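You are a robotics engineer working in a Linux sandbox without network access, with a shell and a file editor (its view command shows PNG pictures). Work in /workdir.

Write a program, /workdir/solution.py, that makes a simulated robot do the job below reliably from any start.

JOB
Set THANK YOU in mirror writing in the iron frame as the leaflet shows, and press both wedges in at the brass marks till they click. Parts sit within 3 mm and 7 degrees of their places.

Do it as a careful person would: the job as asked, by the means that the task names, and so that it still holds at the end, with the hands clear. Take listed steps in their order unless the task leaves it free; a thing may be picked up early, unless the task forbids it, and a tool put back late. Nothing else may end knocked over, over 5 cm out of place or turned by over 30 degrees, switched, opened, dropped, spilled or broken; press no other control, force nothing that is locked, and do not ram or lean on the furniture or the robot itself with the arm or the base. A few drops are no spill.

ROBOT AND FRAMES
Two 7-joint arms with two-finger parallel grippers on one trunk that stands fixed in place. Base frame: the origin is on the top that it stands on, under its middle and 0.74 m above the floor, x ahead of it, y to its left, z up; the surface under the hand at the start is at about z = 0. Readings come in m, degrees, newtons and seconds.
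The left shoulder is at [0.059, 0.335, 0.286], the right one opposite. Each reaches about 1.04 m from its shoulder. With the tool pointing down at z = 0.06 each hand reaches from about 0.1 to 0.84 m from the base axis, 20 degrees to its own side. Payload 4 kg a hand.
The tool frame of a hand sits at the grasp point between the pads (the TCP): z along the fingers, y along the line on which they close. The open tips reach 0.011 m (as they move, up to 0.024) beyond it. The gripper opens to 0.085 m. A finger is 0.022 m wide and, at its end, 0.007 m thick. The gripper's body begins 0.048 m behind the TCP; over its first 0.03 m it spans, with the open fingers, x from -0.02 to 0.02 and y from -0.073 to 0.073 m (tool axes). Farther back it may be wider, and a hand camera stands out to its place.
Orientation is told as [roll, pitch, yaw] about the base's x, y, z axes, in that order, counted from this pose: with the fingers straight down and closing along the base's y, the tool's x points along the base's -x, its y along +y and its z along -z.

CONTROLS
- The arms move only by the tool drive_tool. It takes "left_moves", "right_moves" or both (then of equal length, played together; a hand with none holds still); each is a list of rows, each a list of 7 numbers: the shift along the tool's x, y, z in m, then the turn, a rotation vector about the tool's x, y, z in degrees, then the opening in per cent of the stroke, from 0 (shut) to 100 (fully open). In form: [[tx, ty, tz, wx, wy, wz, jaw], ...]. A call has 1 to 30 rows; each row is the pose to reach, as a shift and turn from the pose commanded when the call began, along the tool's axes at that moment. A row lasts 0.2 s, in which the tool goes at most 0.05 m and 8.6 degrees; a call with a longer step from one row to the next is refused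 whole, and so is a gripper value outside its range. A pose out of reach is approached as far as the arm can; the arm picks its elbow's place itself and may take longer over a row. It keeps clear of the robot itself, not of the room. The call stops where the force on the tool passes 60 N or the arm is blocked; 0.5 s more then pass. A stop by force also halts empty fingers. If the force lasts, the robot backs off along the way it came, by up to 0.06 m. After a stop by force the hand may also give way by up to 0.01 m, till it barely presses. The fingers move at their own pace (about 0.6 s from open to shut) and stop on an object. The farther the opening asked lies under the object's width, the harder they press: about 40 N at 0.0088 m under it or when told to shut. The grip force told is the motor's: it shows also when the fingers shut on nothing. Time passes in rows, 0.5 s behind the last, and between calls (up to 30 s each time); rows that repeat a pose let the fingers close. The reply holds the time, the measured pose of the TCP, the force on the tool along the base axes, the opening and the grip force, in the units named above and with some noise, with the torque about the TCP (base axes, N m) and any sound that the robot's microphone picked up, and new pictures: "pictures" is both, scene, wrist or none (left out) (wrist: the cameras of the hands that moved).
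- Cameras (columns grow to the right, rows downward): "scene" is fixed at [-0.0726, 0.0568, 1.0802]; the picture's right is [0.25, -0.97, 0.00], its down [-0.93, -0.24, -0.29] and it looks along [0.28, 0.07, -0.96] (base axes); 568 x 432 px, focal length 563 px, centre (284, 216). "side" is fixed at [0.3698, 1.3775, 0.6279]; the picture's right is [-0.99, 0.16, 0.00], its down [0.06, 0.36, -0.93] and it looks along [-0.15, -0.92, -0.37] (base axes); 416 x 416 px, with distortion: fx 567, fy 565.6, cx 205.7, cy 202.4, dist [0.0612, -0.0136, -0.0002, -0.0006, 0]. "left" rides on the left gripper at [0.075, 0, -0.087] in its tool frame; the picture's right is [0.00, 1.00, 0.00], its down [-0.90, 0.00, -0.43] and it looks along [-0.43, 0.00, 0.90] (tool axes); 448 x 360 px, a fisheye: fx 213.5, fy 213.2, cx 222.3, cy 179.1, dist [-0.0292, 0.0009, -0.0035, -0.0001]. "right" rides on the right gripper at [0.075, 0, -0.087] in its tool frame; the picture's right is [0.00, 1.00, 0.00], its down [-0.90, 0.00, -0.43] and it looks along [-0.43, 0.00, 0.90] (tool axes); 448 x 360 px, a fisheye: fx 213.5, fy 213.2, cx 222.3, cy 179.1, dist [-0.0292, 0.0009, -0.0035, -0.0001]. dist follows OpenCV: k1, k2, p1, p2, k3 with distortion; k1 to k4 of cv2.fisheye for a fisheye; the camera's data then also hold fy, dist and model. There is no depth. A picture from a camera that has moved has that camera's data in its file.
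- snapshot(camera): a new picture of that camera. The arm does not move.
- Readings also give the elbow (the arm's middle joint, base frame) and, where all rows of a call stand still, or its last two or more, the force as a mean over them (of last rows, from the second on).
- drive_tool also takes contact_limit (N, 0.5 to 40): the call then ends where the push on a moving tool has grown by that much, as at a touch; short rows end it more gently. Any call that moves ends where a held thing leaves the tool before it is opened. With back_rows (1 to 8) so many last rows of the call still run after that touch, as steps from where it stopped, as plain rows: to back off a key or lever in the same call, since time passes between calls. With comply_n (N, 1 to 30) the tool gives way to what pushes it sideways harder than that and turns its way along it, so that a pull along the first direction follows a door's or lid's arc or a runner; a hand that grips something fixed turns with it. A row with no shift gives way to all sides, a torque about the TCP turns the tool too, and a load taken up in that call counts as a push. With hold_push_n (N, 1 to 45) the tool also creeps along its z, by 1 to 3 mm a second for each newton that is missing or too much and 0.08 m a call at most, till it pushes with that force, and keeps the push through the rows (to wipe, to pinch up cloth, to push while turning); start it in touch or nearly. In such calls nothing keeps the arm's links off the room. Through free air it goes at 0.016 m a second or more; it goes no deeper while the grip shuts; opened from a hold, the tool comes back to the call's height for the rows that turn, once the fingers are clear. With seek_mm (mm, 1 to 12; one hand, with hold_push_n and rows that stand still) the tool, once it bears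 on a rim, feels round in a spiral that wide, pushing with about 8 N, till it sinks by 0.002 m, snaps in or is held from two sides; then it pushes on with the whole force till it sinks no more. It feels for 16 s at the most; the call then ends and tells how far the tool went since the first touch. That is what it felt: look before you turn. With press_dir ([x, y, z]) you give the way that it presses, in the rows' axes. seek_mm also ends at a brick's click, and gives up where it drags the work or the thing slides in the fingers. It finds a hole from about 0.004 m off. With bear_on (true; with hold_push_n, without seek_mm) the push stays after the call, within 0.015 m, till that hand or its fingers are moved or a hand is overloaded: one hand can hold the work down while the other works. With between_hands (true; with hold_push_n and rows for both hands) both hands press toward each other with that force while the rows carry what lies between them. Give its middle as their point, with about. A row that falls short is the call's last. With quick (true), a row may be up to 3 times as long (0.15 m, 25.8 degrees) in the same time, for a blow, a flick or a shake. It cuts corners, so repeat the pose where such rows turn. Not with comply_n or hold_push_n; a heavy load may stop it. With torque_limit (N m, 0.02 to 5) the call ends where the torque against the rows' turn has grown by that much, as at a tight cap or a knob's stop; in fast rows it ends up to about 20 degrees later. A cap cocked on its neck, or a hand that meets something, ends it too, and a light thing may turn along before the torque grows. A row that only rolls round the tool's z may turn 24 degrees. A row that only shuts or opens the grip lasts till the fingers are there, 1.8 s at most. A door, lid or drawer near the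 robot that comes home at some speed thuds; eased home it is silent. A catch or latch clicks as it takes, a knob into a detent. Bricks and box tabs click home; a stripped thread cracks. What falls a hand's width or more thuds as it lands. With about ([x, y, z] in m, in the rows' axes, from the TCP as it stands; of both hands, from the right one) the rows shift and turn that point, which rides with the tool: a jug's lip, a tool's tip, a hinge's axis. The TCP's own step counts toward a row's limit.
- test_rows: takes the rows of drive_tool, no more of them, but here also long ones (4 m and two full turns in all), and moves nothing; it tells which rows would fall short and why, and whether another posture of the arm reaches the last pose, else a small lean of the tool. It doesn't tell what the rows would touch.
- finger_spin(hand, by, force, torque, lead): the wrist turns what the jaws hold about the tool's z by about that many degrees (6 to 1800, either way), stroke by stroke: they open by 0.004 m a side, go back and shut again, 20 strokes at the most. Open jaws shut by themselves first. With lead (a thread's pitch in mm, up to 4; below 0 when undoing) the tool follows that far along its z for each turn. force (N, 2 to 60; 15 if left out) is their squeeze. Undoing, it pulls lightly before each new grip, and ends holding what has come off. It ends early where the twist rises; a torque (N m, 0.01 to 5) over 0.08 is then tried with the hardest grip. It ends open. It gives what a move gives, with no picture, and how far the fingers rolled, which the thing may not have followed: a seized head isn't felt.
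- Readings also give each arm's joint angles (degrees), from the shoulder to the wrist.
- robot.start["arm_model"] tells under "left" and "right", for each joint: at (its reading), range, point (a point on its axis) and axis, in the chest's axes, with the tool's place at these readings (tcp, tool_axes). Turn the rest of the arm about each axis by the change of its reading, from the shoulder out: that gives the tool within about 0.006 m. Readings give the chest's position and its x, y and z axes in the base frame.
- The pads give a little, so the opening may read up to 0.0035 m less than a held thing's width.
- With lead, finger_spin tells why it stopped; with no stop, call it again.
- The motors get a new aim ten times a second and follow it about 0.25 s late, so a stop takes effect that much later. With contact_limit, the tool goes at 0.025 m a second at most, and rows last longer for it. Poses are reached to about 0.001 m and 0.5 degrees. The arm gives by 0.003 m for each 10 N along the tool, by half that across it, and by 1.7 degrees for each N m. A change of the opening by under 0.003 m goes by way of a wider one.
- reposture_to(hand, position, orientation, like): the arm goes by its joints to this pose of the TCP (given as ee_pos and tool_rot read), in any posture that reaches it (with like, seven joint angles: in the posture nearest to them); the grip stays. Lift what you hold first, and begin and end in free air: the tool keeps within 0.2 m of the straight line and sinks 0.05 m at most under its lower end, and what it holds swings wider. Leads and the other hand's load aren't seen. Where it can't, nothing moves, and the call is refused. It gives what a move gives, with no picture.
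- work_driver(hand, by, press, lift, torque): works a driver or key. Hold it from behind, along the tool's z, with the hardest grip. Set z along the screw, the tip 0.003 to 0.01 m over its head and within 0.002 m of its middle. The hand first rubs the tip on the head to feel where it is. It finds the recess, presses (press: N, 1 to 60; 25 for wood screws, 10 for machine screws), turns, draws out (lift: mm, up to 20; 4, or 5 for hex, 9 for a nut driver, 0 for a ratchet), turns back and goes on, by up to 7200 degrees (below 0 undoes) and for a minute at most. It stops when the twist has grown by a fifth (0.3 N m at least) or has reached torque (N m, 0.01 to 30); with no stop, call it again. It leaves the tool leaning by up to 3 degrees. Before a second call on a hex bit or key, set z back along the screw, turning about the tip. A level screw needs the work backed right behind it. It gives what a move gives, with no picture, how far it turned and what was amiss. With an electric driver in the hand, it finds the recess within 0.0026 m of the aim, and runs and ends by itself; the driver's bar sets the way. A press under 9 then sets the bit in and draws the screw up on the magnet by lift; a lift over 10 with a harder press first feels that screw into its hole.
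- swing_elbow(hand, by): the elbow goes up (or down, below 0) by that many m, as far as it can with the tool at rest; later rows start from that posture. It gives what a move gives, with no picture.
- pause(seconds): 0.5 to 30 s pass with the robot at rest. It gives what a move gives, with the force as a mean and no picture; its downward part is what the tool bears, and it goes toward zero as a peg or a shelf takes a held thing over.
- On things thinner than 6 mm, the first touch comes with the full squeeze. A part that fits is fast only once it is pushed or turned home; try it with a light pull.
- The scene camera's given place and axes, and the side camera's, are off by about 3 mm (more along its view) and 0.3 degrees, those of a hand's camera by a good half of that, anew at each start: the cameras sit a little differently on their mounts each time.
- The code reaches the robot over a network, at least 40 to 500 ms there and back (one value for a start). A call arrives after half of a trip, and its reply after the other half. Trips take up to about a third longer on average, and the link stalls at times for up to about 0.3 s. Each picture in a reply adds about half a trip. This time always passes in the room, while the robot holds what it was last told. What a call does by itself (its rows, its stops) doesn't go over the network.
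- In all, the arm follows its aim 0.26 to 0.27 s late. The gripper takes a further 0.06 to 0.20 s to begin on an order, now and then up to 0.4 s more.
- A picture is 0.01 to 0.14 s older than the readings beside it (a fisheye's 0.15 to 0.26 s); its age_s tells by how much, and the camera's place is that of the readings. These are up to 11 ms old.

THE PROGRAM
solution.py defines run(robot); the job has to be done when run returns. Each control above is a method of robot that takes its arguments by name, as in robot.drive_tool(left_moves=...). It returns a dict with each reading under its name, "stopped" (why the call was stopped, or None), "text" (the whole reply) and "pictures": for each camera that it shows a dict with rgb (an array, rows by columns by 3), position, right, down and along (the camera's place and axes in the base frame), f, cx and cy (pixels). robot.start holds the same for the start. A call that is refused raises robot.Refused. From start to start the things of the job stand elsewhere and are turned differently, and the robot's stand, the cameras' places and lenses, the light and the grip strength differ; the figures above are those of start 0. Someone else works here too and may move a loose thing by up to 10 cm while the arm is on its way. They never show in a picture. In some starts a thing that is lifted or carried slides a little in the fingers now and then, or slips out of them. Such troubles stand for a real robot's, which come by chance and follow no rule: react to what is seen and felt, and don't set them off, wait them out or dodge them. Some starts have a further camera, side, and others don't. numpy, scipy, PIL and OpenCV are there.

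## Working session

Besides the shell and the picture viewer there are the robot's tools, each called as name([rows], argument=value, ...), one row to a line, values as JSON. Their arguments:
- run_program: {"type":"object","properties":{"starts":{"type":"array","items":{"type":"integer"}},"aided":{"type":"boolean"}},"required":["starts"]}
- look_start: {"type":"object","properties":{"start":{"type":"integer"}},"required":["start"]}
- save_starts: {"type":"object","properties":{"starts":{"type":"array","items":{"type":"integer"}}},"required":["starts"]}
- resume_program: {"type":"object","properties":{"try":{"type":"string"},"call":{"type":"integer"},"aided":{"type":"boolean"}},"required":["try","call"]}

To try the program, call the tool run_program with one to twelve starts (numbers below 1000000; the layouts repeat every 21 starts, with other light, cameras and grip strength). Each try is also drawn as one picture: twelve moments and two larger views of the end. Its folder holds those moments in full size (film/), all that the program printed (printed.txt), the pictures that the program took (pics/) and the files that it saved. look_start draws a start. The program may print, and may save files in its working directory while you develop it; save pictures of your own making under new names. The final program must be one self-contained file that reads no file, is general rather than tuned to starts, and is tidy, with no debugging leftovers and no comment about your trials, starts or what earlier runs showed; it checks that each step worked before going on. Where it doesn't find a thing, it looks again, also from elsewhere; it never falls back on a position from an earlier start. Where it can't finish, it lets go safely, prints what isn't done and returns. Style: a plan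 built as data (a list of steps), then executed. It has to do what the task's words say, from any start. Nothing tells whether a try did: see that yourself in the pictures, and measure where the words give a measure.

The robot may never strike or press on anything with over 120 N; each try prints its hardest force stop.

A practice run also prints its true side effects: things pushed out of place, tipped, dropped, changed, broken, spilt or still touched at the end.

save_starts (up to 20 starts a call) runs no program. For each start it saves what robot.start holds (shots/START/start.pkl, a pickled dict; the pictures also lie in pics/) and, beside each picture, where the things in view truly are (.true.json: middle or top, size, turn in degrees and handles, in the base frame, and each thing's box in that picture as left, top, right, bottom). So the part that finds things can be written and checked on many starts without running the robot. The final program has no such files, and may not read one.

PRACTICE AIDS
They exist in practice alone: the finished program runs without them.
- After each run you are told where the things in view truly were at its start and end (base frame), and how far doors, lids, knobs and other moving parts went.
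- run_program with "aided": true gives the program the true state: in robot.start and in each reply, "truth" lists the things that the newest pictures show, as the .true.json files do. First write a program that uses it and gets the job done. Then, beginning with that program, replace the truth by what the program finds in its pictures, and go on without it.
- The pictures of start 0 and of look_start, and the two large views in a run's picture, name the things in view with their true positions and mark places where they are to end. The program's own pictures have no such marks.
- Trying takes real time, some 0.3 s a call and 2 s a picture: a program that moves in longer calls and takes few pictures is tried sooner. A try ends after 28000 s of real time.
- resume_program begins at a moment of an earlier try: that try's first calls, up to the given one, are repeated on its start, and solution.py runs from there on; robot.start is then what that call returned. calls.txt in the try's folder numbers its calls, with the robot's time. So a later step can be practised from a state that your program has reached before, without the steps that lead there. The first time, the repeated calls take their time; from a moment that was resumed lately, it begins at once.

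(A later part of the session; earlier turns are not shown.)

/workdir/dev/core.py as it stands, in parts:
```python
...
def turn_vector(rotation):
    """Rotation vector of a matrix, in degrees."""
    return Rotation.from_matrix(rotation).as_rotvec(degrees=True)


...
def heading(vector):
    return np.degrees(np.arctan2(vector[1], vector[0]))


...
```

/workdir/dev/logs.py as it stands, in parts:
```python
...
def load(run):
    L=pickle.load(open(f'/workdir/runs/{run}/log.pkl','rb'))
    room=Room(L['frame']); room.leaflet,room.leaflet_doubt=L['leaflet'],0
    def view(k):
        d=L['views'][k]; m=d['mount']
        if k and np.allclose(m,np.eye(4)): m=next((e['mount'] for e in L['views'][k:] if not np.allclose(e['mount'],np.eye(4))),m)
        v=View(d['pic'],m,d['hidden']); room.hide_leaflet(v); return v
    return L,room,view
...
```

```bash
cd /workdir && cat src/h_shop.py
```

```text
# ---------------------------------------------------------------- handling the parts

TABLE = ((-0.46, 0.46), (-0.32, 0.3))


class Shop:
    """The two arms, and what is known of the room and the parts."""

    def __init__(self, robot):
        self.robot, self.readings = robot, dict(robot.start)
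        self.arms = [Arm(robot, self.readings, hand) for hand in HANDS]
        self.arm, self.parked = self.arms[0], []
        self.outlines = {arm: arm.outline() for arm in self.arms}  # where each arm waits while the other works
        self.room = self.finder = None
        self.parts, self.surveyed = [], False
        self.random, self.setbacks = np.random.default_rng(0), 0

    # ---- moving about

    def others(self, part):
        return [other for other in self.parts if other is not part]

    def things(self, arm, but=None):
        """All that stands on table and board for this arm to keep clear of."""
        idle, = (other for other in self.arms if other is not arm)
        unknown = [] if self.surveyed else [slab(self.room.table, (-600, 600), (-400, 400), (0, 40))]
        return self.room.fittings() + [part.box for part in self.others(but)] + unknown + self.outlines[idle]

    def obstacles(self, arm):
        return self.room.ground() + self.things(arm)

    def park(self, arm):
        """Raises an arm out of the way, turned as far from the work as the walls allow."""
        spots = poses_for(arm.hand, np.array([(swing, -8, 68, 0, 100, 0) for swing in range(-80, 81, 10)]))
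        x, y, _ = self.room.local(spots[:, :3, 3]).T
        free = (clearance(spots, hand_boxes(STROKE), self.room.upright()) >= FAR) & (y > -0.37) & (np.abs(x) < 0.5)
        self.arm = arm
        arm.travel(spots[np.argmax(np.hypot(x, y) * free)], self.obstacles(arm))
        self.parked.append(arm)
        self.outlines[arm] = arm.outline()

    def go(self, arm, goal):
        for other in self.arms:
            if other is not arm and other not in self.parked:
                self.park(other)
        self.arm, self.parked = arm, [other for other in self.parked if other is not arm]
        arm.travel(goal, self.obstacles(arm))

    def effort(self, arm, tools):
        """A rough cost, in degrees of joint travel, of bringing an arm to each tool pose."""
        travel = np.abs(joints_for(arm.hand, tools) - joints_for(arm.hand, arm.pose)).max(1)
        return travel + 5 * strain(arm.hand, tools) + 150 * (arm is not self.arm) + self.chance(len(travel))

    def handiest(self, tools):
        """The arm and the tool pose from among these that are the easiest to bring together."""
        costs = np.array([self.effort(arm, tools) + 1e4 * ~reachable(arm.hand, tools) for arm in self.arms])
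        which, k = np.unravel_index(costs.argmin(), costs.shape)
        return self.arms[which], tools[k]

    def chance(self, count):
        """Random costs that grow with each setback, so that a new attempt differs from the last."""
        return self.random.uniform(0, 120 * min(self.setbacks, 4), count)

    # ---- looking

    def look(self):
        view = self.arm.look()
        self.room.hide_leaflet(view)
        return view

    def widest(self, arm, tool, least):
        """How far the fingers can open at a pose, to be out of the camera's way."""
        return next((opening for opening in (STROKE, 60 * MM)
                     if clearance(tool, hand_boxes(opening), self.obstacles(arm))[0] > 6 * MM), least)

    def aim(self, point, distance, pitches, liking=lambda arm, tools, ways: 0, arms=None):
        """Brings a camera to a free spot at this distance from a point; tells whether there was one."""
        choices = []
        for arm in arms or self.arms:
            turns = np.array([hand_turn(yaw, pitch) for yaw in range(0, 360, 15) for pitch in pitches])
            ways = turns @ turn(Y, -14) @ -Z
            tools = np.array([pose(point + distance * way - rotation @ arm.lens, rotation)
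                              for way, rotation in zip(ways, turns)])
            free = reachable(arm.hand, tools) & (clearance(tools, hand_boxes(STROKE), self.obstacles(arm)) > 12 * MM)
            sights = [pose(point + share * distance * way) for way in ways for share in (0.25, 0.5, 0.75)]
            clear = clearance(sights, [(np.eye(4), np.full(3, 8 * MM))], self.room.upright()).reshape(-1, 3).min(1) > 0
            costs = self.effort(arm, tools) + liking(arm, tools, ways)
            choices += [(cost, arm, tool) for cost, tool in zip(costs[free & clear], tools[free & clear])]
        if choices:
            _, arm, tool = min(choices, key=lambda choice: choice[0])
            arm.asked = STROKE
            self.go(arm, tool)
        return bool(choices)

    def find_frame(self):
        """Finds the iron frame, draws both arms back and seats both hand cameras by the frame's rim."""
        guesses = [] if self.setbacks else frame_guesses(View(self.robot.start["pictures"]["scene"]))
        for _ in range(3):
            if guesses and guesses[0][0] > 0.05:
                break
            for arm in self.arms:
                arm.move(shifted(arm.pose, 0.05 * (Z - X)))
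                self.outlines[arm] = arm.outline()
            pictures = (self.robot.snapshot(camera=camera)["pictures"][camera] for camera in ("scene", *HANDS))
            guesses = sorted(guesses + [guess for picture in pictures for guess in frame_guesses(View(picture))],
                             key=lambda guess: -guess[0])
        if not guesses:
            raise Trouble("the iron frame is not to be seen")
        self.room = Room(guesses[0][1])
        self.finder = Finder(self.room)
        self.park(min(self.arms, key=lambda arm: np.linalg.norm(arm.pose[:3, 3] - SHOULDERS[arm.hand])))

    def calibrate(self, arm):
        """Looks at the frame from four sides; returns the frame's pose and the views."""
        views = []
        for spin, pitch in sorted(zip((-135, -45, 45, 135), (15, 0, 0, 15)),
                                  reverse=bool(joints_for(arm.hand, arm.pose)[0, 5] > 0)):
            if self.aim(self.room.at(0, 0, RIM), 0.17, [pitch],
                        lambda _, tools, ways: 10 * np.abs(joints_for(arm.hand, tools)[:, 5] - spin), [arm]):
                views.append(arm.look())
        starts = [self.room.frame @ pose((x * MM, y * MM, 0)) for x in (-8, 0, 8) for y in (-8, 0, 8)]
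        frame, mount, share = max((fit_rim(views, start) for start in starts), key=lambda fit: fit[2])
        if share < 0.3:
            raise Trouble(f"the {arm.hand} camera does not show the frame's rim")
        arm.mount = arm.mount @ mount
        return frame, [view.reseated(mount) for view in views]

    def follow_frame(self, view):
        """Notes where a view shows the frame, which is loose on its board."""
        frame, _, share = fit_rim([view], self.room.frame, play=0.01)
        if share > 0.3:
            self.room.frame = frame

    def sweep(self, points, arms=None):
        """Views from above of points on the table."""
        points, views = list(points), []
        while points:
            nearest = min(range(len(points)), key=lambda k: np.linalg.norm(points[k] - self.arm.pose[:3, 3]))
            if self.aim(points.pop(nearest), 0.25, (5, 15, 25), arms=arms):
                views.append(self.arm.look())
        return views

    def share_of(self, arm, points):
        """The points that lie better for this arm than for the other."""
        def awkward(one, point):
            return abs(np.linalg.norm(point[:2] - SHOULDERS[one.hand][:2]) - 0.38)
        return [point for point in points if min(self.arms, key=lambda one: awkward(one, point)) is arm]

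    def survey(self, shift=0.0):
        """Looks over the whole table and adds the parts that are not known yet."""
        points = [self.room.at(x + shift, y + shift, 0) for x in (-0.27, -0.09, 0.09, 0.27) for y in (-0.16, 0.09)]
        views, frames = [], []
        for arm in sorted(self.arms, key=lambda arm: arm in self.parked):
            if not self.surveyed:
                frame, close = self.calibrate(arm)
                frames.append(frame)
                self.room.table = self.room.frame = blend(frames[0], frame, 0.5)
                views += close
            views += self.sweep(self.share_of(arm, points), [arm])
        self.room.locate_leaflet(views)
        for view in views:
            self.room.hide_leaflet(view)
        self.parts += self.finder.discover(ColourMap(views, self.room, TABLE), views, self.parts)
        self.surveyed = True

    def search(self, place, reach=0.13):
        """Looks round a place for parts that are not known."""
        area = [np.clip((middle - reach, middle + reach), *limits) for middle, limits in zip(self.room.local(place), TABLE)]
        views = [self.look()] if self.aim(place * (1, 1, 0), 0.25, (5, 15, 25)) else []
        found = self.finder.discover(ColourMap(views, self.room, area), views, self.parts) if views else []
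        self.parts += found
        if not found and np.linalg.norm(self.room.in_frame(place)[:2]) < reach:
            self.search_type()

    def search_type(self):
        """Looks aslant over the frame from both sides for a part that lies on top of the type."""
        views, middle = [], carry(self.room.frame, TYPE_TOP * Z)
        for side in (self.room.frame[:3, 1], -self.room.frame[:3, 1]):
            if self.aim(middle, 0.18, (-30, 55), lambda arm, tools, ways: -1000 * ways @ side):
                views.append(self.look())
        for view in views:
            colours = ColourMap([view], self.room, np.outer(OUTER + 10 * MM, (-1, 1)), TYPE_TOP + 10 * MM)
            self.parts += self.finder.discover(colours, views, self.parts)

    def replace_part(self, part, new):
        self.parts = self.others(part) + ([new] if new else [])
        return new

    def distrust(self, part):
        """Has a part looked at anew before it is gripped."""
        self.replace_part(part, replace(part, studied=False, lead=0))

    def inspect(self, part):
        """Looks at a part from several sides until it is clear what it is and how it lies."""
        views, reading = [], None

        def variety(arm, tools, ways):
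            known = [unit(view.eye - part.place) for view in views]
            facing = 250 * ways @ reading.pose[:3, 2] if reading and kind_of(part.name) == "block" else 0
            return 500 * np.max([ways @ way for way in known], axis=0) - facing if known else 0

        while len(views) < 5 and self.aim(part.place, 0.165, (-25, -10, 15, 45, 60) if views else (-10, 15, 40), variety):
            views.append(self.look())
            if len(views) == 1:
                seen = self.finder.refit(part, views[0], self.others(part))
                if seen and seen.misfit > 5:
                    break
            else:
                reading = self.finder.read(kind_of(part.name), part.place, heading(part.pose[:, 0]), views,
                                           self.others(part), thorough=True)
                if reading and (reading.misfit > 0.6 or reading.misfit < 0.3 and reading.lead > 0.35):
                    break
        if reading is None or reading.misfit > 0.45:
            self.replace_part(part, None)
            self.search(part.place)
            raise Trouble(f"the {kind_of(part.name)} is not as it was seen")
        return self.replace_part(part, replace(reading, studied=True))

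    # ---- taking and putting

    def setting_hold(self, part, tools, goal):
        """A hold from among these that takes a part straight to its goal, or None."""
        choices, width = [], 2 * part.shape.half[1]
        for arm, gap in itertools.product(self.arms, (6 * MM, 3 * MM)):
            room = leeway(arm.hand, part.pose @ tools, width, gap, hover_height(part.pose, part.shape),
                          self.room, self.things(arm))
            costs = (self.effort(arm, part.pose @ tools) + self.effort(arm, goal @ tools) / 2
                     + 100 * np.maximum(5 - room / MM, 0))
            good = (room > 1.5 * MM) & reachable(arm.hand, goal @ tools) & reachable(arm.hand, lifted(goal @ tools, 0.06))
            choices += [(costs[k], Hold(arm, tools[k], width, gap, goal)) for k in np.flatnonzero(good)]
        return min(choices, key=lambda choice: choice[0], default=(0, None))[1]

    def free_spots(self, part):
        """Open places on the board or the table, the handiest first."""
        points = plane(self.room.table, np.arange(-0.36, 0.37, 0.015), np.arange(-0.26, 0.09, 0.015)).reshape(-1, 3)
        spots = np.array([pose(point + self.room.level(point) * Z, self.room.table[:3, :3]) for point in points])
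        x, y, _ = np.abs(self.room.local(points) - (*np.mean(BOARD, axis=1) * MM, 0)).T
        edge = np.abs(np.maximum(x - np.ptp(BOARD[0]) / 2 * MM, y - np.ptp(BOARD[1]) / 2 * MM))
        things = self.room.fittings() + [other.box for other in self.others(part)]
        room = clearance(spots, [slab(np.eye(4), (-30, 30), (-30, 30), (0, 60))], things)
        from_part, from_frame = (np.linalg.norm(points - place, axis=1) for place in (part.place, self.room.frame[:3, 3]))
        costs = from_part / 2 + from_frame - 8 * room
        costs[(room < 2 * MM) | (edge < 28 * MM)] = np.inf
        chosen = []
        while len(chosen) < 45 and costs.min() < np.inf:
            chosen.append(spots[costs.argmin()])
            costs[np.linalg.norm(points - points[costs.argmin()], axis=1) < 40 * MM] = np.inf
        return chosen

    def resting_goal(self, part, hold, rest, spots, onward):
        """A pose on an open spot in which this hold can leave a part resting so, fit for an onward grip; or None."""
        arm, choices = hold.arm, []
        things = self.things(arm, but=part)
        for rank, spot in enumerate(spots):
            goals = np.array([spot @ standing(part.shape, turn(Z, yaw) @ rest) for yaw in range(0, 360, 15)])
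            height = hover_height(goals[0], part.shape)

            def cost(width, tools):
                room = leeway(arm.hand, tools, width, 6 * MM, height, self.room, things)
                return np.where(room > 3.9 * MM, 3 * strain(arm.hand, tools), np.inf)

            tools = goals @ hold.tool
            costs = cost(hold.width, tools)
            costs[clearance(goals, [(np.eye(4), part.shape.half)], things) < 20 * MM] = np.inf
            costs[[any(self.room.level(corner) != spot[2, 3] for corner in box_corners(goal, part.shape.half + 6 * MM))
                   for goal in goals]] = np.inf
            if onward and costs.min() < np.inf:
                costs += np.min([np.max([cost(width, goals @ tool) for tool in group], axis=0) for width, group in onward], axis=0)
            costs += np.abs(joints_for(arm.hand, tools) - joints_for(arm.hand, part.pose @ hold.tool)).max(1)
            costs += 10 * rank + self.chance(len(costs))
            choices += [(costs.min(), goals[costs.argmin()])] * int(costs.min() < np.inf)
            if len(choices) == 3:
                break
        return min(choices, key=lambda choice: choice[0], default=(0, None))[1]

    def turning_holds(self, part, skew):
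        """The holds that can lift a part and leave it on one of its faces: score, hold and that way of resting."""
        height, choices = hover_height(part.pose, part.shape), []
        for (width, tools, firmness), arm, gap in itertools.product(all_grips(part), self.arms, (6 * MM, 3 * MM)):
            gap += np.median(part.shape.half) * np.sin(np.radians(abs(skew)))
            coming = skewed(part.pose @ tools, width, skew)
            room = leeway(arm.hand, coming, width, gap, height, self.room, self.things(arm))
            if room.max() <= 0:
                continue
            worth = firmness + 0.2 * np.minimum(room / MM, 5) - self.effort(arm, coming) / 800 - slant(coming)
            for rest in REST_TURNS:
                good = room > 0
                good[good] = workable(part.shape, rest, tools[good], width)
                scores = worth - slant(pose(rotation=rest) @ tools) - 1.3 * flips_left(part.name, rest) - abs(skew) / 20
                choices += [(scores[k], Hold(arm, tools[k], width, gap, skew=skew), rest)
                            for k in best_by_turn(tools, scores, good)]
        return choices

    def turning_hold(self, part):
        """A hold that brings a part to an open spot, as near to upright as it can; or None."""
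        spots = self.free_spots(part)
        for skews in ([0], [-12, 12, -22, 22, -30, 30]):
            choices = [choice for skew in skews for choice in self.turning_holds(part, skew)]
            for _, hold, rest in sorted(choices, key=lambda choice: -choice[0])[:30]:
                hold.goal = self.resting_goal(part, hold, rest, spots, next_grips(part.name, rest))
                if hold.goal is not None:
                    return hold
        return None

    def approach(self, part, hold):
        """Hovers over a part and looks once more; returns the part as it is now seen."""
        hover = lifted(hold.coming_to(part), hover_height(part.pose, part.shape))
        hold.arm.asked = self.widest(hold.arm, hover, hold.width + 2 * hold.gap)
        self.go(hold.arm, hover)
        view = self.look()
        seen = self.finder.refit(part, view, self.others(part))
        if seen is None:
            return part
        if seen.misfit > 0.35 or apart(seen.pose, part.pose)[0] > 4 * MM or apart(seen.pose, part.pose)[1] > 8:
            self.replace_part(part, None)
            self.search(part.place)
            raise Trouble(f"the {kind_of(part.name)} has moved")
        if not part.studied:
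            anew = self.finder.read(kind_of(part.name), seen.place, heading(seen.pose[:, 0]), seen.views, self.others(part))
            if anew and (differ(part, anew) or not anew.plain):
                self.replace_part(part, anew)
                raise Trouble(f"the {kind_of(part.name)} looks different from near by")
        return self.replace_part(part, seen)

    def take(self, part, hold):
        """Grips a part and lifts it."""
        part, arm = self.approach(part, hold), hold.arm
        tool, height = hold.coming_to(part), hover_height(part.pose, part.shape)
        arm.asked = hold.width + 2 * hold.gap
        arm.move(lifted(tool, height - 25 * MM))
        blocked = arm.feel(lifted(tool, 5 * MM), 4, step=5 * MM) or arm.feel(tool, 4, step=2.5 * MM)
        if blocked and apart(arm.pose, tool)[0] > 2 * MM:
            self.distrust(part)
            arm.move(lifted(tool, height))
            raise Trouble(f"the fingers met something over the {kind_of(part.name)}")
        arm.set_fingers(0)
        if not -4 * MM < arm.width - hold.width < (1.5 + abs(hold.skew) / 3) * MM:
            missed = arm.width
            self.distrust(part)
            arm.set_fingers(max(missed, hold.width) + 2 * hold.gap)
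            arm.move(lifted(tool, height))
            raise Trouble(f"the fingers shut to {missed / MM:.0f} mm on the {kind_of(part.name)}")
        self.replace_part(part, None)
        arm.load, arm.grip, self.readings["sounds"] = part, inverse(hold.tool), ""
        arm.grip[[0, 2], 3] = carry(inverse(arm.pose), part.place)[[0, 2]]
        arm.move(lifted(arm.pose, height))

    @property
    def clicked(self):
        """Whether a click has been heard since the last part was taken."""
        return any(word in self.readings["sounds"] for word in ("snap", "click"))

    def check_grip(self):
        """Looks at the held part and notes if it has slid in the fingers."""
        arm, view = self.arm, self.look()
        tool, shape = arm.pose, arm.load.shape
        patches = self.finder.patches([view], shape, tool @ arm.grip, self.parts, margin=12 * MM)
        if arm.width < EMPTY:
            raise Trouble(f"the {kind_of(arm.load.name)} has slipped out of the fingers")
        if not patches:
            return
        scale = np.degrees(MM / shape.radius)

        def placed(values):
            return tool @ pose(arm.grip[:3, 3] + (values[0] * MM, 0, values[1] * MM), turn(Y, values[2] * scale) @ arm.grip[:3, :3])

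        seen = descend(patches, shape, placed, 3, COARSE + SHARP, prior=0.05)
        distance, angle = apart(seen, tool @ arm.grip)
        if (distance > 3.5 * MM or angle > 3) and misfit(patches, shape, seen) < 0.6 * misfit(patches, shape, tool @ arm.grip):
            arm.grip = inverse(tool) @ seen

    def bring(self, goal, height):
        """Carries the held part to a height over a pose."""
        self.go(self.arm, shifted(goal @ inverse(self.arm.grip), height * Z))
        self.check_grip()

    def let_go(self, gap, height=55 * MM):
        """Opens the fingers and draws them up; returns the part where it was left."""
        arm = self.arm
        part, arm.load = Part(arm.load.name, arm.pose @ arm.grip), None
        self.parts.append(part)
        arm.set_fingers(max(2 * np.abs(arm.grip[1, :3]) @ part.shape.half, arm.width) + 2 * gap)
        arm.follow([lifted(arm.pose, rise) for rise in (3 * MM, 7 * MM, 13 * MM, (13 * MM + height) / 2, height)])
        return part

    def put_down(self, goal):
        """Stands the held part on an open spot and looks how it came to rest."""
        arm, height = self.arm, hover_height(goal, self.arm.load.shape)
        self.bring(goal, 45 * MM)
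        tool = goal @ inverse(arm.grip)
        arm.move(shifted(tool, 30 * MM * Z))
        if not arm.feel(shifted(tool, 4 * MM * Z), 3, step=5 * MM):
            arm.feel(shifted(tool, -5 * MM * Z), 2, step=MM)
        part = self.let_go(6 * MM, height)
        arm.set_fingers(self.widest(arm, arm.pose, arm.asked))
        seen = self.finder.read(kind_of(part.name), part.place, heading(part.pose[:, 0]), [self.look()], self.others(part))
        self.replace_part(part, seen if seen and seen.plain else part)

    def put_aside(self):
        """Puts the held part down on an open spot, turned as little as can be."""
        arm = self.arm
        part = replace(arm.load, pose=arm.pose @ arm.grip)
        hold, spots = Hold(arm, inverse(arm.grip), arm.width, 0), self.free_spots(part)
        for rest in sorted(REST_TURNS, key=lambda rest: -rest[2] @ part.pose[2, :3])[:2]:
            for onward in (next_grips(part.name, rest), []):
                goal = self.resting_goal(part, hold, rest, spots, onward)
                if goal is not None:
                    return self.put_down(goal)
        raise Trouble(f"there is no room to put the {kind_of(part.name)} down")
```

```bash
cd /workdir && cat src/i_job.py; cat dev/trace_.py dev/logs.py dev/brief.sh dev/show.sh
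```

```text
# ---------------------------------------------------------------- the job

ROWS = (("K", "N", "A", "H", "T"), ("heart", "U", "O", "Y", "heart"))  # from the left, seen from the brass marks
ATTEMPTS, TROUBLES = 8, 40  # setbacks borne in one step, and in all
NUDGE = 2.0  # a push from the side, in N, that leaves the frame where it is


@dataclass(frozen=True)
class Step:
    """One part to be set, with the middle of its place in the frame's axes."""
    name: str
    x: float
    y: float
    depth: float  # how far down from its top the fingers may hold it
    action: str  # how it is put in
    finish: str = ""  # how it is pressed home

    def __str__(self):
        return f"{self.name} at {self.x / MM:.0f}, {self.y / MM:.0f} mm"


def build_plan():
    """The leaflet's steps in their order: a row, a bar, a row, a bar, the wedges."""
    plan, far = [], INNER[1]
    for row, depth in zip(ROWS, (10 * MM, 6.5 * MM)):
        left = -INNER[0]
        for name in row:
            half = SHAPES[name].half
            action = "close_row" if left + 3 * half[0] > INNER[0] else "set_block"
            plan.append(Step(name, left + half[0], far - half[1], depth, action))
            left += 2 * half[0]
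        far -= 2 * SHAPES[row[0]].half[1]
        plan.append(Step("bar", 0.0, far - SHAPES["bar"].half[1], 6 * MM, "set_bar", "press_bar"))
        far -= 2 * SHAPES["bar"].half[1]
    return plan + [Step("wedge", x, (far - INNER[1]) / 2, 9 * MM, "set_wedge", "press_wedge") for x in MARKS]


class Job:
    def __init__(self, robot, plan):
        self.shop, self.plan = Shop(robot), plan
        self.done = []  # the parts that are set, in the plan's order
        self.disturbed = False  # something may have knocked them
        self.troubles = (Trouble, robot.Refused, ValueError, LookupError, cv2.error)  # the last three from a useless picture

    def place_of(self, step):
        return self.shop.room.frame @ pose((step.x, step.y, FLOOR + SHAPES[step.name].half[2]))

    def along(self, x=0.0, y=0.0, z=0.0):
        """A shift in mm along the frame's axes."""
        return self.shop.room.frame[:3, :3] @ (x, y, z) * MM

    def offset(self, step, frame):
        """How far a pose is from a step's place, in mm along the frame's axes."""
        return carry(inverse(self.place_of(step)), frame[:3, 3]) / MM

    def in_place(self, step, part):
        """Whether a part is set. A block may lag, since the next ones push it to the left and the bar pushes it back."""
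        x, y, z = self.offset(step, part.pose)
        right, short = {"set_block": (10, 2), "close_row": (0, 2)}.get(step.action, (0, 0))
        return (part.name == step.name and -2.8 < x < 2.8 + right and -2.5 - short < y < 2.5 and abs(z) < 2.5
                and turn_off(step.name, part.pose, self.place_of(step)) < 5)

    def loose(self):
        return [part for part in self.shop.parts if part not in self.done]

    # ---- fetching

    def choose(self, name):
        """The loose part to work on next in order to get one of this name upright."""
        shop = self.shop
        for look_again in (self.survey_anew, shop.search_type, None):
            loose = [part for part in self.loose() if kind_of(part.name) == kind_of(name)]
            known = [part for part in loose if part.plain or part.studied and part.tilt < 45]
            wanted = [part for part in known if part.name == name] or [part for part in loose if part not in known]
            if wanted:
                return min(wanted, key=lambda part: (part.name != name, part.studied and not part.upright,
                                                     np.linalg.norm(shop.room.in_frame(part.place))))
            if look_again:
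                look_again()
        raise Trouble(f"no {name} is to be found")

    def survey_anew(self):
        self.shop.parts = list(self.done)
        self.shop.survey(shift=0.03 * (self.shop.setbacks % 3 - 1))

    def move_out(self, part):
        """Brings a part to an open spot, and nearer to upright."""
        hold = self.shop.turning_hold(part)
        if hold is None:
            self.shop.distrust(part)
            raise Trouble(f"there is no way to grip the {kind_of(part.name)}")
        self.shop.take(part, hold)
        self.shop.put_down(hold.goal)

    def fetch(self, step):
        """Takes the part for a step, after turning it upright if need be; returns the pose it is to end in."""
        shop = self.shop
        for _ in range(16):
            part = self.choose(step.name)
            if part in self.strays():
                raise Trouble(f"a {kind_of(part.name)} lies loose in the frame")
            if not (part.plain or part.studied):
                shop.inspect(part)
                continue
            ways = symmetries(step.name) if part.upright and part.name == step.name else []
            for same in (same for same in ways if (part.pose[:3, :3] @ same)[2, 2] > 0):
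                tools = pose(rotation=same) @ setting_grips(step.name, step.depth)
                hold = shop.setting_hold(part, tools, self.place_of(step) @ pose(rotation=same.T))
                if hold:
                    shop.take(part, hold)
                    return hold.goal
            self.move_out(part)
        raise Trouble(f"the {step.name} does not come upright")

    # ---- setting

    def lag(self):
        """By how many mm the parts set last still stand to the right of and short of their places."""
        offsets = [(0, 0, 0)] + [self.offset(step, part.pose) for step, part in zip(self.plan, self.done)]
        return max(offsets[-1][0], 0), max(-min(y for _, y, _ in offsets[-5:]), 0)

    def lower(self, goal):
        """Brings the held part straight down to a pose, where it must meet nothing."""
        arm = self.shop.arm
        tool = goal @ inverse(arm.grip)
        arm.move(shifted(tool, (TYPE_TOP + 5 * MM + arm.load.shape.half[2] - goal[2, 3]) * Z))
        if arm.feel(tool, 3, step=3 * MM) and arm.pose[2, 3] > tool[2, 3] + 2 * MM:
            raise Trouble(f"the {arm.load.name} met something on its way down")

    def nudge(self, x=0.0, y=0.0):
        """Moves the hand sideways by up to so many mm along the frame's axes, until it meets something."""
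        arm = self.shop.arm
        arm.feel(shifted(arm.pose, self.along(x, y)), NUDGE, step=0.7 * MM)

    def sink(self, step, force, depth):
        """Moves the held part down until it meets this force; returns how many mm it is then over its place."""
        arm = self.shop.arm
        arm.feel(shifted(arm.pose, self.along(z=-depth)), force, step=1.5 * MM)
        return self.offset(step, arm.pose @ arm.grip)[2]

    def set_block(self, step, goal):
        """A block comes down clear of the others, and is slid to the back and to the left."""
        right, short = self.lag()
        self.shop.bring(goal, 40 * MM)
        self.lower(shifted(goal, self.along(4 + right, -2.5 - short, 2)))
        self.nudge(y=6 + short)
        self.nudge(x=-8 - right, y=-0.3)
        self.sink(step, 6, 7)
        return self.shop.let_go(2 * MM)

    def close_row(self, step, goal):
        """The last block pushes the row together from over the rim and goes down along its neighbour."""
        arm, (right, short) = self.shop.arm, self.lag()
        self.shop.bring(goal, 40 * MM)
        self.lower(shifted(goal, self.along(4 + right, -1.5 - short, 14.5)))
        for lean in (0.8, 1.4, 0.2, 1.8):
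            self.nudge(x=-10 - right)
            arm.move(shifted(arm.pose, self.along(x=-lean)))
            height = self.sink(step, 9, 20)
            if height < 5.5:
                arm.move(shifted(arm.pose, self.along(x=lean, z=1.5)))
                self.nudge(y=3 + short)
                return self.shop.let_go(2 * MM)
            arm.move(shifted(arm.pose, self.along(2 + lean, -0.7, 14.5 - height)))
        raise Trouble("the last block does not go into the row")

    def set_bar(self, step, goal):
        """The fingers have to stay over the row, so the bar goes in left end first and slips down the last bit."""
        shop, arm, place = self.shop, self.shop.arm, self.place_of(step)
        shop.bring(shifted(goal, self.along(y=-22)), 40 * MM)
        same, foot, low = inverse(place) @ goal, SHAPES["bar"].half * (-1, 0, -1), RIM - 5 * MM
        x, _, z = carry(same @ inverse(arm.grip), tip(arm.width) * Z) - foot
        dip = np.degrees(np.arcsin((TYPE_TOP + 1.5 * MM - low) / np.hypot(x, z)) - np.arctan2(z, x))
        dipped = place @ pose(foot + (low - FLOOR) * Z, turn(Y, -dip)) @ pose(-foot) @ same
        self.lower(shifted(dipped, self.along(4, -4.5 - self.lag()[1] / 2)))
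        self.nudge(y=9)
        self.nudge(x=-9, y=-0.3)
        return shop.let_go(2 * MM, 18 * MM)

    def set_wedge(self, step, goal):
        """A wedge is stood in the gap behind its brass mark."""
        self.shop.bring(goal, 40 * MM)
        self.lower(shifted(goal, self.along(y=-self.lag()[1] / 2, z=15)))
        if self.sink(step, 8, 19) > 9:
            raise Trouble("the wedge does not go into the gap")
        return self.shop.let_go(3 * MM, 30 * MM)

    def touch(self, x, y, height, force):
        """Comes down with the shut fingertips on something of about this height; returns where they stop."""
        shop = self.shop
        tools = np.array([shop.room.frame @ pose((x, y, height + tip(0)), hand_turn(yaw)) for yaw in (0, 180)])
        arm, tool = shop.handiest(tools)
        arm.set_fingers(0)
        shop.go(arm, shifted(tool, 25 * MM * Z))
        if not arm.feel(shifted(tool, 3 * MM * Z), force, step=3 * MM):
            arm.feel(shifted(tool, -6 * MM * Z), force, step=MM)
        return arm.pose[2, 3] - tip(0)

    def press_bar(self, step):
        """Presses the bar's right end down, and strokes it off the rim if it has caught there."""
        top = FLOOR + 2 * SHAPES["bar"].half[2]
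        for push in (2.5, 3.5, 4.5, 0):
            height, arm = self.touch(0.04, step.y - 7.5 * MM, top, 6), self.shop.arm
            if height < top + 2.5 * MM:
                return arm.move(lifted(arm.pose, 50 * MM))
            arm.follow([shifted(arm.pose, self.along(x, 0, -push)) for x in (0, 0, -1, -2, -3, -4, -5)])
            arm.move(lifted(arm.pose, 15 * MM))
        raise Trouble("the bar does not lie flat")

    def press_wedge(self, step):
        """Presses on a wedge, harder each time, until it has been heard to click."""
        shop, top = self.shop, FLOOR + 2 * SHAPES["wedge"].half[2]
        height, arm = self.touch(step.x, step.y, top, 8), shop.arm
        if height < top - 2.5 * MM:
            raise Trouble("the wedge does not stand upright in the gap")
        for force in (15, 25, 40):
            if not shop.clicked:
                arm.feel(shifted(arm.pose, -15 * MM * Z), force, step=MM)
        arm.play(paced([arm.pose, lifted(arm.pose, 20 * MM)]))
        arm.move(lifted(arm.pose, 30 * MM))
        if not shop.clicked:
            raise Trouble("the wedge has not clicked")

    # ---- checking

    def locate(self, step, part, view):
        """Notes where a view shows a part that is in the frame; tells whether it is in its place."""
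        shop, place = self.shop, self.place_of(step)
        shifts = (0, 5, 10) if kind_of(step.name) == "block" else (0,)
        readings = [shop.finder.refit(Part(step.name, shifted(place, self.along(x))), view, shop.others(part)) for x in shifts]
        seen = min(filter(None, readings), key=fit_of, default=None)
        if seen is None or seen.misfit > 0.35:
            return False
        part.name, part.pose = seen.name, seen.pose
        return self.in_place(step, part)

    def overlook(self):
        """A view of the frame from above."""
        shop = self.shop
        if not shop.aim(carry(shop.room.frame, RIM * Z), 0.19, (5, 15, 25)):
            raise Trouble("there is no way to look at the frame")
        view = shop.look()
        shop.follow_frame(view)
        return view

    def check(self, step, part):
        """Looks, if need be twice, whether a part that was just set is in its place."""
        shop = self.shop
        shop.arm.set_fingers(STROKE)
        view = shop.look()
        shop.follow_frame(view)
        if not (self.locate(step, part, view) or self.locate(step, part, self.overlook())
                or part.studied and self.in_place(step, part)):
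            shop.distrust(part)
            raise Trouble(f"the {step.name} is not in its place")
        self.done.append(part)

    def misplaced(self):
        """Looks at the blocks and wedges that are set, between which the bars lie in the shade;
        returns the numbers of the steps whose parts are not in their places."""
        numbers = [k for k, part in enumerate(self.done) if part.name != "bar"]
        for _ in range(2):
            if numbers:
                view = self.overlook()
                numbers = sorted(k for k in reversed(numbers) if not self.locate(self.plan[k], self.done[k], view))
        return numbers

    def strays(self):
        """The loose parts that lie in or on the frame."""
        space = slab(self.shop.room.frame, *np.outer(OUTER / MM - 3, (-1, 1)), (FLOOR / MM, 80))
        return [part for part in self.loose() if part.gap_to([space]) < 0]

    def clear_frame(self):
        """Takes out what lies loose in the frame, and sees whether the row under way has suffered."""
        shop = self.shop
        for _ in range(16):
            part = max(self.strays(), key=lambda part: shop.room.in_frame(part.place) @ (1, -1, 10), default=None)
            if part is None:
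                break
            self.disturbed = True
            if part.studied:
                self.move_out(part)
            else:
                shop.inspect(part)
        if self.disturbed:
            knocked = [k for k in self.misplaced() if all(kind_of(part.name) == "block" for part in self.done[k:])]
            self.disturbed = False
            if knocked:
                while len(self.done) > knocked[0]:
                    shop.distrust(self.done.pop())
                raise Trouble(f"the {self.plan[knocked[0]].name} has been knocked out of its place")

    def landed(self, step):
        """A loose part that has come to lie just where a step wants it, or None."""
        for part in self.strays():
            if not part.studied:
                self.shop.inspect(part)
        return next((part for part in self.strays() if self.in_place(step, part)), None)

    # ---- working through the plan

    def carry_out(self, step):
        part = self.landed(step)
        if part is None:
            self.clear_frame()
            part = getattr(self, step.action)(step, self.fetch(step))
        if step.finish:
            getattr(self, step.finish)(step)
        self.check(step, part)

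    def recover(self):
        """After a trouble: puts down what the hand still holds, or looks for what it has lost."""
        shop, arm = self.shop, self.shop.arm
        arm.rest()
        tool, lost = arm.pose, bool(arm.load) and arm.width < EMPTY
        if lost:
            arm.load = None
        self.disturbed |= bool(self.done) and np.linalg.norm(shop.room.in_frame(tool[:3, 3])[:2]) < 0.15
        if tool[2, 3] < 0.09:
            arm.move(lifted(tool, 0.1 - tool[2, 3]))
        if arm.load:
            shop.put_aside()
        elif lost:
            shop.search(tool[:3, 3], reach=0.18)

    def work(self):
        """Goes through the plan, trying a step anew after each trouble."""
        shop, count = self.shop, 0
        while len(self.done) < len(self.plan) and shop.setbacks < ATTEMPTS and count < TROUBLES:
            try:
                if shop.setbacks:
                    self.recover()
                if not shop.surveyed:
                    shop.find_frame()
                    shop.survey()
                self.carry_out(self.plan[len(self.done)])
                shop.setbacks = 0
            except self.troubles as trouble:
                print(f"{self.plan[len(self.done)]}: {trouble}")
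                shop.setbacks, count = shop.setbacks + 1, count + 1

    def let_down(self):
        """Lets go safely of a part that is still held."""
        arm = self.shop.arm
        if arm.load:
            arm.feel(shifted(arm.pose, -arm.pose[2, 3] * Z), 3, step=8 * MM)
            self.shop.let_go(6 * MM)

    def report(self):
        for k in self.misplaced():
            print(f"not seen in its place: {self.plan[k]}")

    def end(self):
        """Frees the hands, looks the work over once more and tells what is not done."""
        shop = self.shop
        actions = [self.recover] * bool(shop.arm.load) + [self.let_down, self.report, lambda: shop.park(shop.arm)]
        for action in actions if shop.room else []:
            try:
                action()
            except self.troubles as trouble:
                print(trouble)
        for step in self.plan[len(self.done):]:
            print(f"not done: {step}")


def run(robot):
    job = Job(robot, build_plan())
    job.work()
    job.end()
"""dev wrapper: logs every call, keeps all views and the shop's state for offline study"""
import sys,time,pickle,functools,traceback,types; sys.path.insert(0,'/workdir/dev')
import numpy as np
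import core as C
from core import *
out=None; RD={}; VIEWS=[]; JOB=[]; T0=time.time(); STATES=[]
def P(*a): print(f"{RD.get('time_s',0):6.1f}",*a,file=out,flush=True)
def loc(p): return np.round(JOB[0].shop.room.local(np.asarray(p))*1e3,1).tolist() if JOB and JOB[0].shop.room else np.round(p,3).tolist()
def fmt(x):
    if isinstance(x,Part): return f"<{x.name} {loc(x.place)} yaw{heading((inverse(JOB[0].shop.room.frame)@x.pose)[:,0]):.1f} t{x.tilt:.0f}{'' if x.flat else ' lean'} m{x.misfit:.2f} l{x.lead:.2f}>"
    if isinstance(x,Hold): return f"<{x.arm.hand} w{x.width*1e3:.0f} g{x.gap*1e3:.0f} a{np.round(x.tool[:3,2],2).tolist()} p{np.round(x.tool[:3,3]*1e3).tolist()} ->{fmt(x.goal)}>"
    if isinstance(x,np.ndarray) and x.shape==(4,4): return f"{loc(x[:3,3])}"
    if isinstance(x,np.ndarray) and x.shape==(3,): return f"{loc(x)}"
    if isinstance(x,Step): return str(x)
    if isinstance(x,Arm): return x.hand
    if isinstance(x,View): return f"v{x.number}"
    if isinstance(x,(list,tuple)): return '['+' '.join(map(fmt,x))+']' if len(x)<20 else '[..]'
    if isinstance(x,float): return f'{x:.4g}'
    return str(x)[:60] if not isinstance(x,np.ndarray) else '[arr]'
def wrap_(cls,name,show=None,before=False):
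    f=getattr(cls,name)
    @functools.wraps(f)
    def g(self,*a,**k):
        t=time.time()
        if before: P('>',name,*map(fmt,a if show is None else [a[i] for i in show if i<len(a)]))
        r=f(self,*a,**k)
        if not before or r is not None: P(' ',name,*([] if before else map(fmt,a if show is None else [a[i] for i in show if i<len(a)])),'=',fmt(r),f'({time.time()-t:.1f}s)')
        return r
    setattr(cls,name,g)
class Bot:
    def __init__(s,r): s.r=r; s.start=r.start; s.Refused=r.Refused; s.n=0; s.quiet=False
    def __getattr__(s,name):
        def call(**k):
            L=getattr(s.r,name)(**k); s.n+=1; RD.update(L)
            if L.get('time_s',0)>CFG.get('cap',1600): raise Guard('time')
            if name not in('snapshot','pause'):
                h=k.get('hand') or ('left' if 'left_moves' in k else 'right')
                ex={q:v for q,v in L.items() if q not in s.start and 'stopped in' not in q and 'allow' not in q and 'mean' not in q and q not in('truth','pictures')}
                rows=k.get(h+'_moves',[]); st=L['stopped'] or ''
                st='TOUCH'+st[14:17] if 'as much as was asked' in st else st
                F=np.round(JOB[0].shop.room.frame[:3,:3].T@L[h+'_force'],1).tolist() if JOB and JOB[0].shop.room else ''
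                P(f"    #{s.n} {name[:5]} {h[0]} n{len(rows)} c{k.get('contact_limit','')} {loc(L[h+'_ee_pos'])} w{L[h+'_width']*1e3:.1f} F{F}",st,ex or '','q'+str(np.round(L[h+'_joint angles']).astype(int).tolist()).replace(' ',''))
            elif L.get('heard'): P('    heard',L['heard'])
            return L
        return call
_init=View.__init__
def init(self,picture,mount=np.eye(4),hidden=()):
    _init(self,picture,mount,hidden); self.number=len(VIEWS)
    VIEWS.append(dict(pic=picture,view=self,mount=mount,hidden=hidden,truth=RD.get('truth'),t=RD.get('time_s')))
View.__init__=init
_ji=Job.__init__
def ji(self,robot,plan): JOB[:]=[self]; _ji(self,robot,plan)
Job.__init__=ji
for n in ('inspect','search','search_type','take','put_down','park','survey'): wrap_(Shop,n,before=True)
wrap_(Shop,'setting_hold',[0]); wrap_(Shop,'turning_hold',[0]); wrap_(Shop,'let_go',[]); wrap_(Arm,'look',[])
wrap_(Finder,'discover',[]); wrap_(Job,'carry_out',before=True); wrap_(Job,'recover',before=True); wrap_(Job,'misplaced'); wrap_(Job,'touch'); wrap_(Job,'sink',[]); wrap_(Job,'lag')
_read=Finder.read; _disc=Finder.discover; IN=[0]
def read(self,kind,place,yaw,views,known,thorough=False):
    t=time.time(); r=_read(self,kind,place,yaw,views,known,thorough)
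    if not IN[0]: P('  read',kind,'thorough' if thorough else '',[v.number for v in views][-5:],fmt(r),f'({time.time()-t:.1f}s)')
    return r
def disc(self,*a):
    IN[0]=1
    try: return _disc(self,*a)
    finally: IN[0]=0
Finder.read=read; Finder.discover=disc
_cg=Shop.check_grip
def cg(self):
    g=self.arm.grip.copy(); r=_cg(self); h=self.arm.grip; STATES.append(('grip',len(VIEWS)-1,self.arm.load and self.arm.load.name,self.arm.pose,g,h))
    P('  grip',np.round((h-g)[:3,3]*1e3,1).tolist(),np.round(turn_vector(h[:3,:3]@g[:3,:3].T),1).tolist()); return r
Shop.check_grip=cg
_lk=Arm.look
def lk(self):
    v=_lk(self); VIEWS[v.number]['parts']=[(p.name,p.pose.copy()) for p in JOB[0].shop.parts]; return v
Arm.look=lk
_rf=Finder.refit; QUIET=[0]
def rf(self,part,view,known):
    r=_rf(self,part,view,known)
    if not QUIET[0]: P('  refit',f'v{view.number}',fmt(r))
    return r
Finder.refit=rf
_lo=Job.locate
def lo(self,step,part,view):
    QUIET[0]=1; seen=[]; old=Finder.refit
    def spy(s,*a): r=old(s,*a); seen.append(r and round(r.misfit,2)); return r
    Finder.refit=spy
    try: r=_lo(self,step,part,view)
    finally: QUIET[0]=0; Finder.refit=old
    P('  locate',step.name,f'v{view.number}',self.offset(step,part.pose).round(1).tolist(),f'{turn_off(step.name,part.pose,self.place_of(step)):.1f}',seen,r,'frame',loc(self.shop.room.frame[:3,3])[:2]); return r
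Job.locate=lo
class Guard(BaseException): pass
import os,json
CFG=json.load(open('/workdir/dev/cfg.json'))
_co=Job.carry_out
def co(self,step):
    s=self.shop; keep=[(p,p.views) for p in s.parts]; r=s.robot
    for p in s.parts: p.views=[]
    s.robot=None; tr=self.troubles; self.troubles=()
    for a in s.arms: a.robot=None
    rd=dict(s.readings); s.readings.pop('pictures',None)
    pickle.dump(self,open(f'state_{len(self.done)}_{r.n}.pkl','wb'))
    s.readings.update(rd); s.robot=r; self.troubles=tr
    for a in s.arms: a.robot=r
    for p,v in keep: p.views=v
    if len(self.done)>=CFG.get('until',99): raise Guard('until')
    return _co(self,step)
Job.carry_out=co
def run(robot):
    global out,T0
    out=open('dev.txt','w'); T0=time.time(); VIEWS.clear(); STATES.clear(); RD.clear(); JOB.clear(); count=[0]
    def say(*a):
        if sys.exc_info()[0] not in (None,Trouble): P(traceback.format_exc()); print('EXC',traceback.format_exc()[-300:])
        P('!!',*a); print(f"{RD.get('time_s',0):.0f}",*a); count[0]+=1
        if count[0]>=CFG.get('troubles',10) and 'not done' not in str(a[0]): raise Guard('troubles')
    C.print=say; bot=Bot(robot)
    try:
        if robot.start['time_s']>1:
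            job=pickle.load(open(CFG['state'],'rb')); JOB[:]=[job]; job.shop.robot=bot; bot.n=int(CFG['state'][:-4].split('_')[-1])
            for a in job.shop.arms: a.robot=bot
            job.shop.readings.update(robot.start); job.plan=build_plan(); job.troubles=Job(bot,[]).troubles; JOB[:]=[job]
            job.work(); job.end()
        else: C.run(bot)
    except BaseException: P(traceback.format_exc()); print(traceback.format_exc()[-300:])
    s=JOB[0].shop
    for d in VIEWS: del d['view']
    pickle.dump(dict(views=VIEWS,states=STATES,frame=s.room and s.room.table,leaflet=s.room and s.room.leaflet),open('log.pkl','wb'))
    print('real',round(time.time()-T0),'views',len(VIEWS))
import pickle,sys,numpy as np
sys.path.insert(0,'/workdir/dev'); from core import *
def load(run):
    L=pickle.load(open(f'/workdir/runs/{run}/log.pkl','rb'))
    room=Room(L['frame']); room.leaflet,room.leaflet_doubt=L['leaflet'],0
    def view(k):
        d=L['views'][k]; m=d['mount']
        if k and np.allclose(m,np.eye(4)): m=next((e['mount'] for e in L['views'][k:] if not np.allclose(e['mount'],np.eye(4))),m)
        v=View(d['pic'],m,d['hidden']); room.hide_leaflet(v); return v
    return L,room,view
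def true_name(t):
    n=t['name']
    return n.split()[1].upper() if n.startswith('letter') else 'heart' if 'heart' in n else 'bar' if 'bar' in n else 'wedge' if 'wedge' in n else None
#!/bin/bash
# brief.sh run [t0 t1] : events without calls
grep -v "^ *[0-9.]* *#\|look =\|refit\|lag =\|setting_hold\|turning_hold.*= <\|inspect =\|grip \[0.0, 0.0, 0.0\]\|sink =" runs/$1/dev.txt | awk -v a=${2:-0} -v b=${3:-9999} '$1+0>=a && $1+0<=b' | sed 's/np.float32//g; s/ ([0-9.]*s)$//' | cut -c1-${4:-150}
#!/bin/bash
# show.sh run t0 t1 : compact call log
awk -v a=$2 -v b=$3 '$1+0>=a && $1+0<=b' runs/$1/dev.txt | sed "s/{'stopped in row[^}]*tool got\"}//; s/{'[a-z]* hand out of reach[^}]*}/OOR/; s/ drive / /; s/ ([0-9.]*s)$//; s/np.float32//g" | grep -v "look = " | cut -c1-${4:-130}
```

```bash
cd /workdir && cat > dev/calchk.py <<'E'
import sys,glob,os; sys.path.insert(0,'/workdir/dev')
from logs import *
for r in sys.argv[1:]:
    r=os.path.basename(r)
    try: L=pickle.load(open(f'/workdir/runs/{r}/log.pkl','rb'))
    except Exception as e: print(r,e); continue
    tr=next((t for v in L['views'] if v['truth'] for t in v['truth'] if 'frame' in t['name']),None)
    ms=[]
    for v in L['views']:
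        m=v['mount']
        if not np.allclose(m,np.eye(4)) and not any(np.allclose(m,q) for q in ms): ms.append(m)
    F=L['frame']
    key=[k for k in tr if k in('middle','top')][0] if tr else None
    print(r,'frame',np.round(F[:2,3]*1e3,1),round(heading(F[:,0]),2),'true',tr and (np.round(np.array(tr[key])[:2]*1e3,1)), *[f"| {np.round(m[:3,3]*1e3,1)} {np.round(turn_vector(m[:3,:3]),2)}" for m in ms])
E
python dev/calchk.py runs/022_* runs/021_*
```

```text
Traceback (most recent call last):
  File "/workdir/dev/calchk.py", line 13, in <module>
    key=[k for k in tr if k in('middle','top')][0] if tr else None
        ~~~~~~~~~~~~~~~~~~~~~~~~~~~~~~~~~~~~~~~^^^
IndexError: list index out of range
```

```bash
cd /workdir && python - <<'E'
import pickle
L=pickle.load(open('runs/022_start33/log.pkl','rb'))
for t in L['views'][0]['truth'][:30]: print({k:v for k,v in t.items() if k!='box'})
E
```

```text
Traceback (most recent call last):
  File "<stdin>", line 3, in <module>
TypeError: 'NoneType' object is not subscriptable
```

```bash
cd /workdir && python - <<'E'
import pickle
L=pickle.load(open('runs/022_start33/log.pkl','rb'))
for t in L['views'][2]['truth'][:30]: print({k:v for k,v in t.items() if k!='box'})
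E
```

```text
{'name': 'letter t block', 'centre': [0.237, 0.008, 0.021], 'size': [0.02, 0.025, 0.023], 'yaw': 74.0, 'tilt': 0, 'foot_top_z': [0.009, 0.032]}
{'name': 'letter h block', 'centre': [0.288, 0.047, 0.021], 'size': [0.022, 0.025, 0.023], 'yaw': 79.0, 'tilt': 0, 'foot_top_z': [0.009, 0.032]}
{'name': 'letter a block', 'centre': [0.442, -0.196, 0.021], 'size': [0.023, 0.025, 0.023], 'yaw': 133.0, 'tilt': 0, 'foot_top_z': [0.009, 0.032]}
{'name': 'letter n block', 'centre': [0.46, -0.124, 0.021], 'size': [0.021, 0.025, 0.023], 'yaw': -134.0, 'tilt': 0, 'foot_top_z': [0.009, 0.032]}
{'name': 'letter k block', 'centre': [0.152, -0.262, 0.012], 'size': [0.023, 0.025, 0.023], 'yaw': -44.0, 'tilt': 0, 'foot_top_z': [0.0, 0.023]}
{'name': 'spacing bar', 'centre': [0.234, 0.094, 0.016], 'size': [0.109, 0.012, 0.014], 'yaw': -163.0, 'tilt': 0, 'foot_top_z': [0.009, 0.023]}
{'name': 'heart block', 'centre': [0.523, -0.201, 0.021], 'size': [0.022, 0.025, 0.023], 'yaw': -58.0, 'tilt': 0, 'foot_top_z': [0.009, 0.032]}
{'name': 'letter y block', 'centre': [0.4, -0.324, 0.021], 'size': [0.023, 0.025, 0.023], 'yaw': -142.0, 'tilt': 0, 'foot_top_z': [0.009, 0.032]}
{'name': 'letter o block', 'centre': [0.135, -0.105, 0.011], 'size': [0.022, 0.025, 0.023], 'yaw': -57.0, 'tilt': 90, 'foot_top_z': [0.0, 0.022]}
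{'name': 'letter u block', 'centre': [0.272, -0.291, 0.012], 'size': [0.021, 0.025, 0.023], 'yaw': -133.0, 'tilt': 0, 'foot_top_z': [0.0, 0.023]}
{'name': 'heart block', 'centre': [0.203, -0.181, 0.011], 'size': [0.022, 0.025, 0.023], 'yaw': -175.0, 'tilt': 90, 'foot_top_z': [0.0, 0.022]}
{'name': 'spacing bar', 'centre': [0.588, -0.323, 0.012], 'size': [0.109, 0.012, 0.014], 'yaw': -120.0, 'tilt': 16, 'foot_top_z': [0.0, 0.025]}
{'name': 'brass wedge', 'centre': [0.337, -0.003, 0.023], 'size': [0.024, 0.009, 0.028], 'yaw': 31.0, 'tilt': 0, 'foot_top_z': [0.009, 0.037]}
{'name': 'brass wedge', 'centre': [0.486, -0.081, 0.023], 'size': [0.024, 0.009, 0.028], 'yaw': -78.0, 'tilt': 0, 'foot_top_z': [0.009, 0.037]}
{'name': 'iron type frame', 'centre': [0.346, -0.136, 0.017], 'size': [0.135, 0.108, 0.016], 'yaw': -45.0, 'tilt': 0, 'foot_top_z': [0.009, 0.025]}
{'name': 'type board', 'centre': [0.36, -0.122, 0.009], 'size': [0.58, 0.25, 0.018], 'yaw': -45.0, 'tilt': 0, 'foot_top_z': [0.0, 0.018]}
```

```bash
cd /workdir && sed -i "s/key=\[k for k in tr.*/key='centre'/" dev/calchk.py && python dev/calchk.py runs/022_* runs/021_* runs/019_* | cut -c1-190
```

```text
022_start31 frame [ 346.  -141.2] -44.76 true [ 346. -136.] | [ -1.    2.3 -13.3] [-0.02  0.01 -0.01] | [ 1.2 -0.1  0.2] [-0.05 -0.02 -0.02]
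022_start33 frame [ 347.9 -131. ] -44.86 true [ 346. -136.] | [ 0.2 -2.8  3.6] [0.08 0.04 0.03] | [  2.1   3.5 -17.7] [-0.02  0.06  0.01]
022_start37 frame [ 346.3 -136.2] -44.98 true [ 346. -136.] | [ 2.5  1.9 -0. ] [-0.08  0.01 -0.  ] | [2.5 0.2 3.2] [ 0.01  0.05 -0.  ]
022_start38 frame [ 346.1 -136.2] -44.81 true [ 346. -136.] | [-0.9  0.9 -5.4] [-0.04 -0.02  0.02] | [1.5 1.9 3. ] [-0.07  0.06 -0.  ]
022_start39 frame [ 345.7 -136.1] -45.01 true [ 346. -136.] | [-0.4 -1.1 -3.8] [-0.06  0.05 -0.01] | [-0.7  0.6 -0.3] [-0.04  0.    0.01]
022_start43 frame [ 345.9 -136.3] -45.14 true [ 346. -136.] | [ 1.2  1.9 -1.1] [-0.07  0.01 -0.01] | [ 1.   0.1 -0.1] [0.01 0.03 0.03]
022_start44 frame [ 346.  -136.1] -45.04 true [ 346. -136.] | [-0.8 -0.3  0.9] [-0.01  0.05  0.03] | [ 2.5  0.3 -3.2] [ 0.03  0.07 -0.  ]
022_start46 frame [ 345.8 -136.4] -45.01 true [ 346. -136.] | [ 1.9  0.6 -1. ] [-0.07  0.08  0.01] | [ 1.9  0.3 -1.2] [-0.13  0.11  0.03] | [1.6 1.2 0.2] [-0.05  0.07  0.03]
022_start53 frame [297.9 108.7] -90.11 true [298. 109.] | [-0.4  2.5 -5. ] [0.01 0.02 0.03] | [-0.5  1.3 -3.2] [-0.08 -0.01  0.01]
022_start55 frame [ 345.6 -136.6] -44.9 true [ 346. -136.] | [-0.8  0.8 -4.9] [-0.03  0.05  0.02] | [-0.2 -1.4 -5.1] [0.05 0.03 0.02]
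021_start27 frame [298.2 108.9] -90.08 true [298. 109.] | [1.3 0.7 2.4] [-0.01  0.09 -0.01] | [-0.8  2.5  1.2] [-0.15 -0.05 -0.01]
021_start28 frame [ 345.8 -136.2] -44.96 true [ 346. -136.] | [ 0.   0.7 -3.6] [-0.05  0.08 -0.03] | [ 3.3  0.9 -0.2] [-0.05  0.13  0.03]
021_start34 frame [ 345.7 -136. ] -44.88 true [ 346. -136.] | [0.6 1.6 0.8] [-0.09  0.   -0.02] | [ 0.1  0.4 -2.5] [-0.    0.03  0.  ]
021_start45 frame [ 346.2 -136.4] -45.06 true [ 346. -136.] | [0.2 0.2 2.1] [-0.06  0.02 -0.03] | [0.1 2.3 0.5] [-0.07 -0.01 -0.01]
019_start26 frame [298.2 108.8] -89.89 true [298. 109.] | [ 0.5  1.3 -1.3] [-0.09 -0.02 -0.02] | [-0.4  1.5 -2.3] [ 0.01 -0.03 -0.  ]
019_start41 frame [ 345.7 -136.5] -44.87 true [ 346. -136.] | [ 0.6 -0.8 -0.7] [-0.09 -0.02 -0.02] | [ 0.9 -1.  -0.5] [-0.12 -0.1  -0.07] | [ 1.2 -0.9 -0.5] [-0.14 -0.14 -0.1 ] | [ 1.3 -1.3 
```

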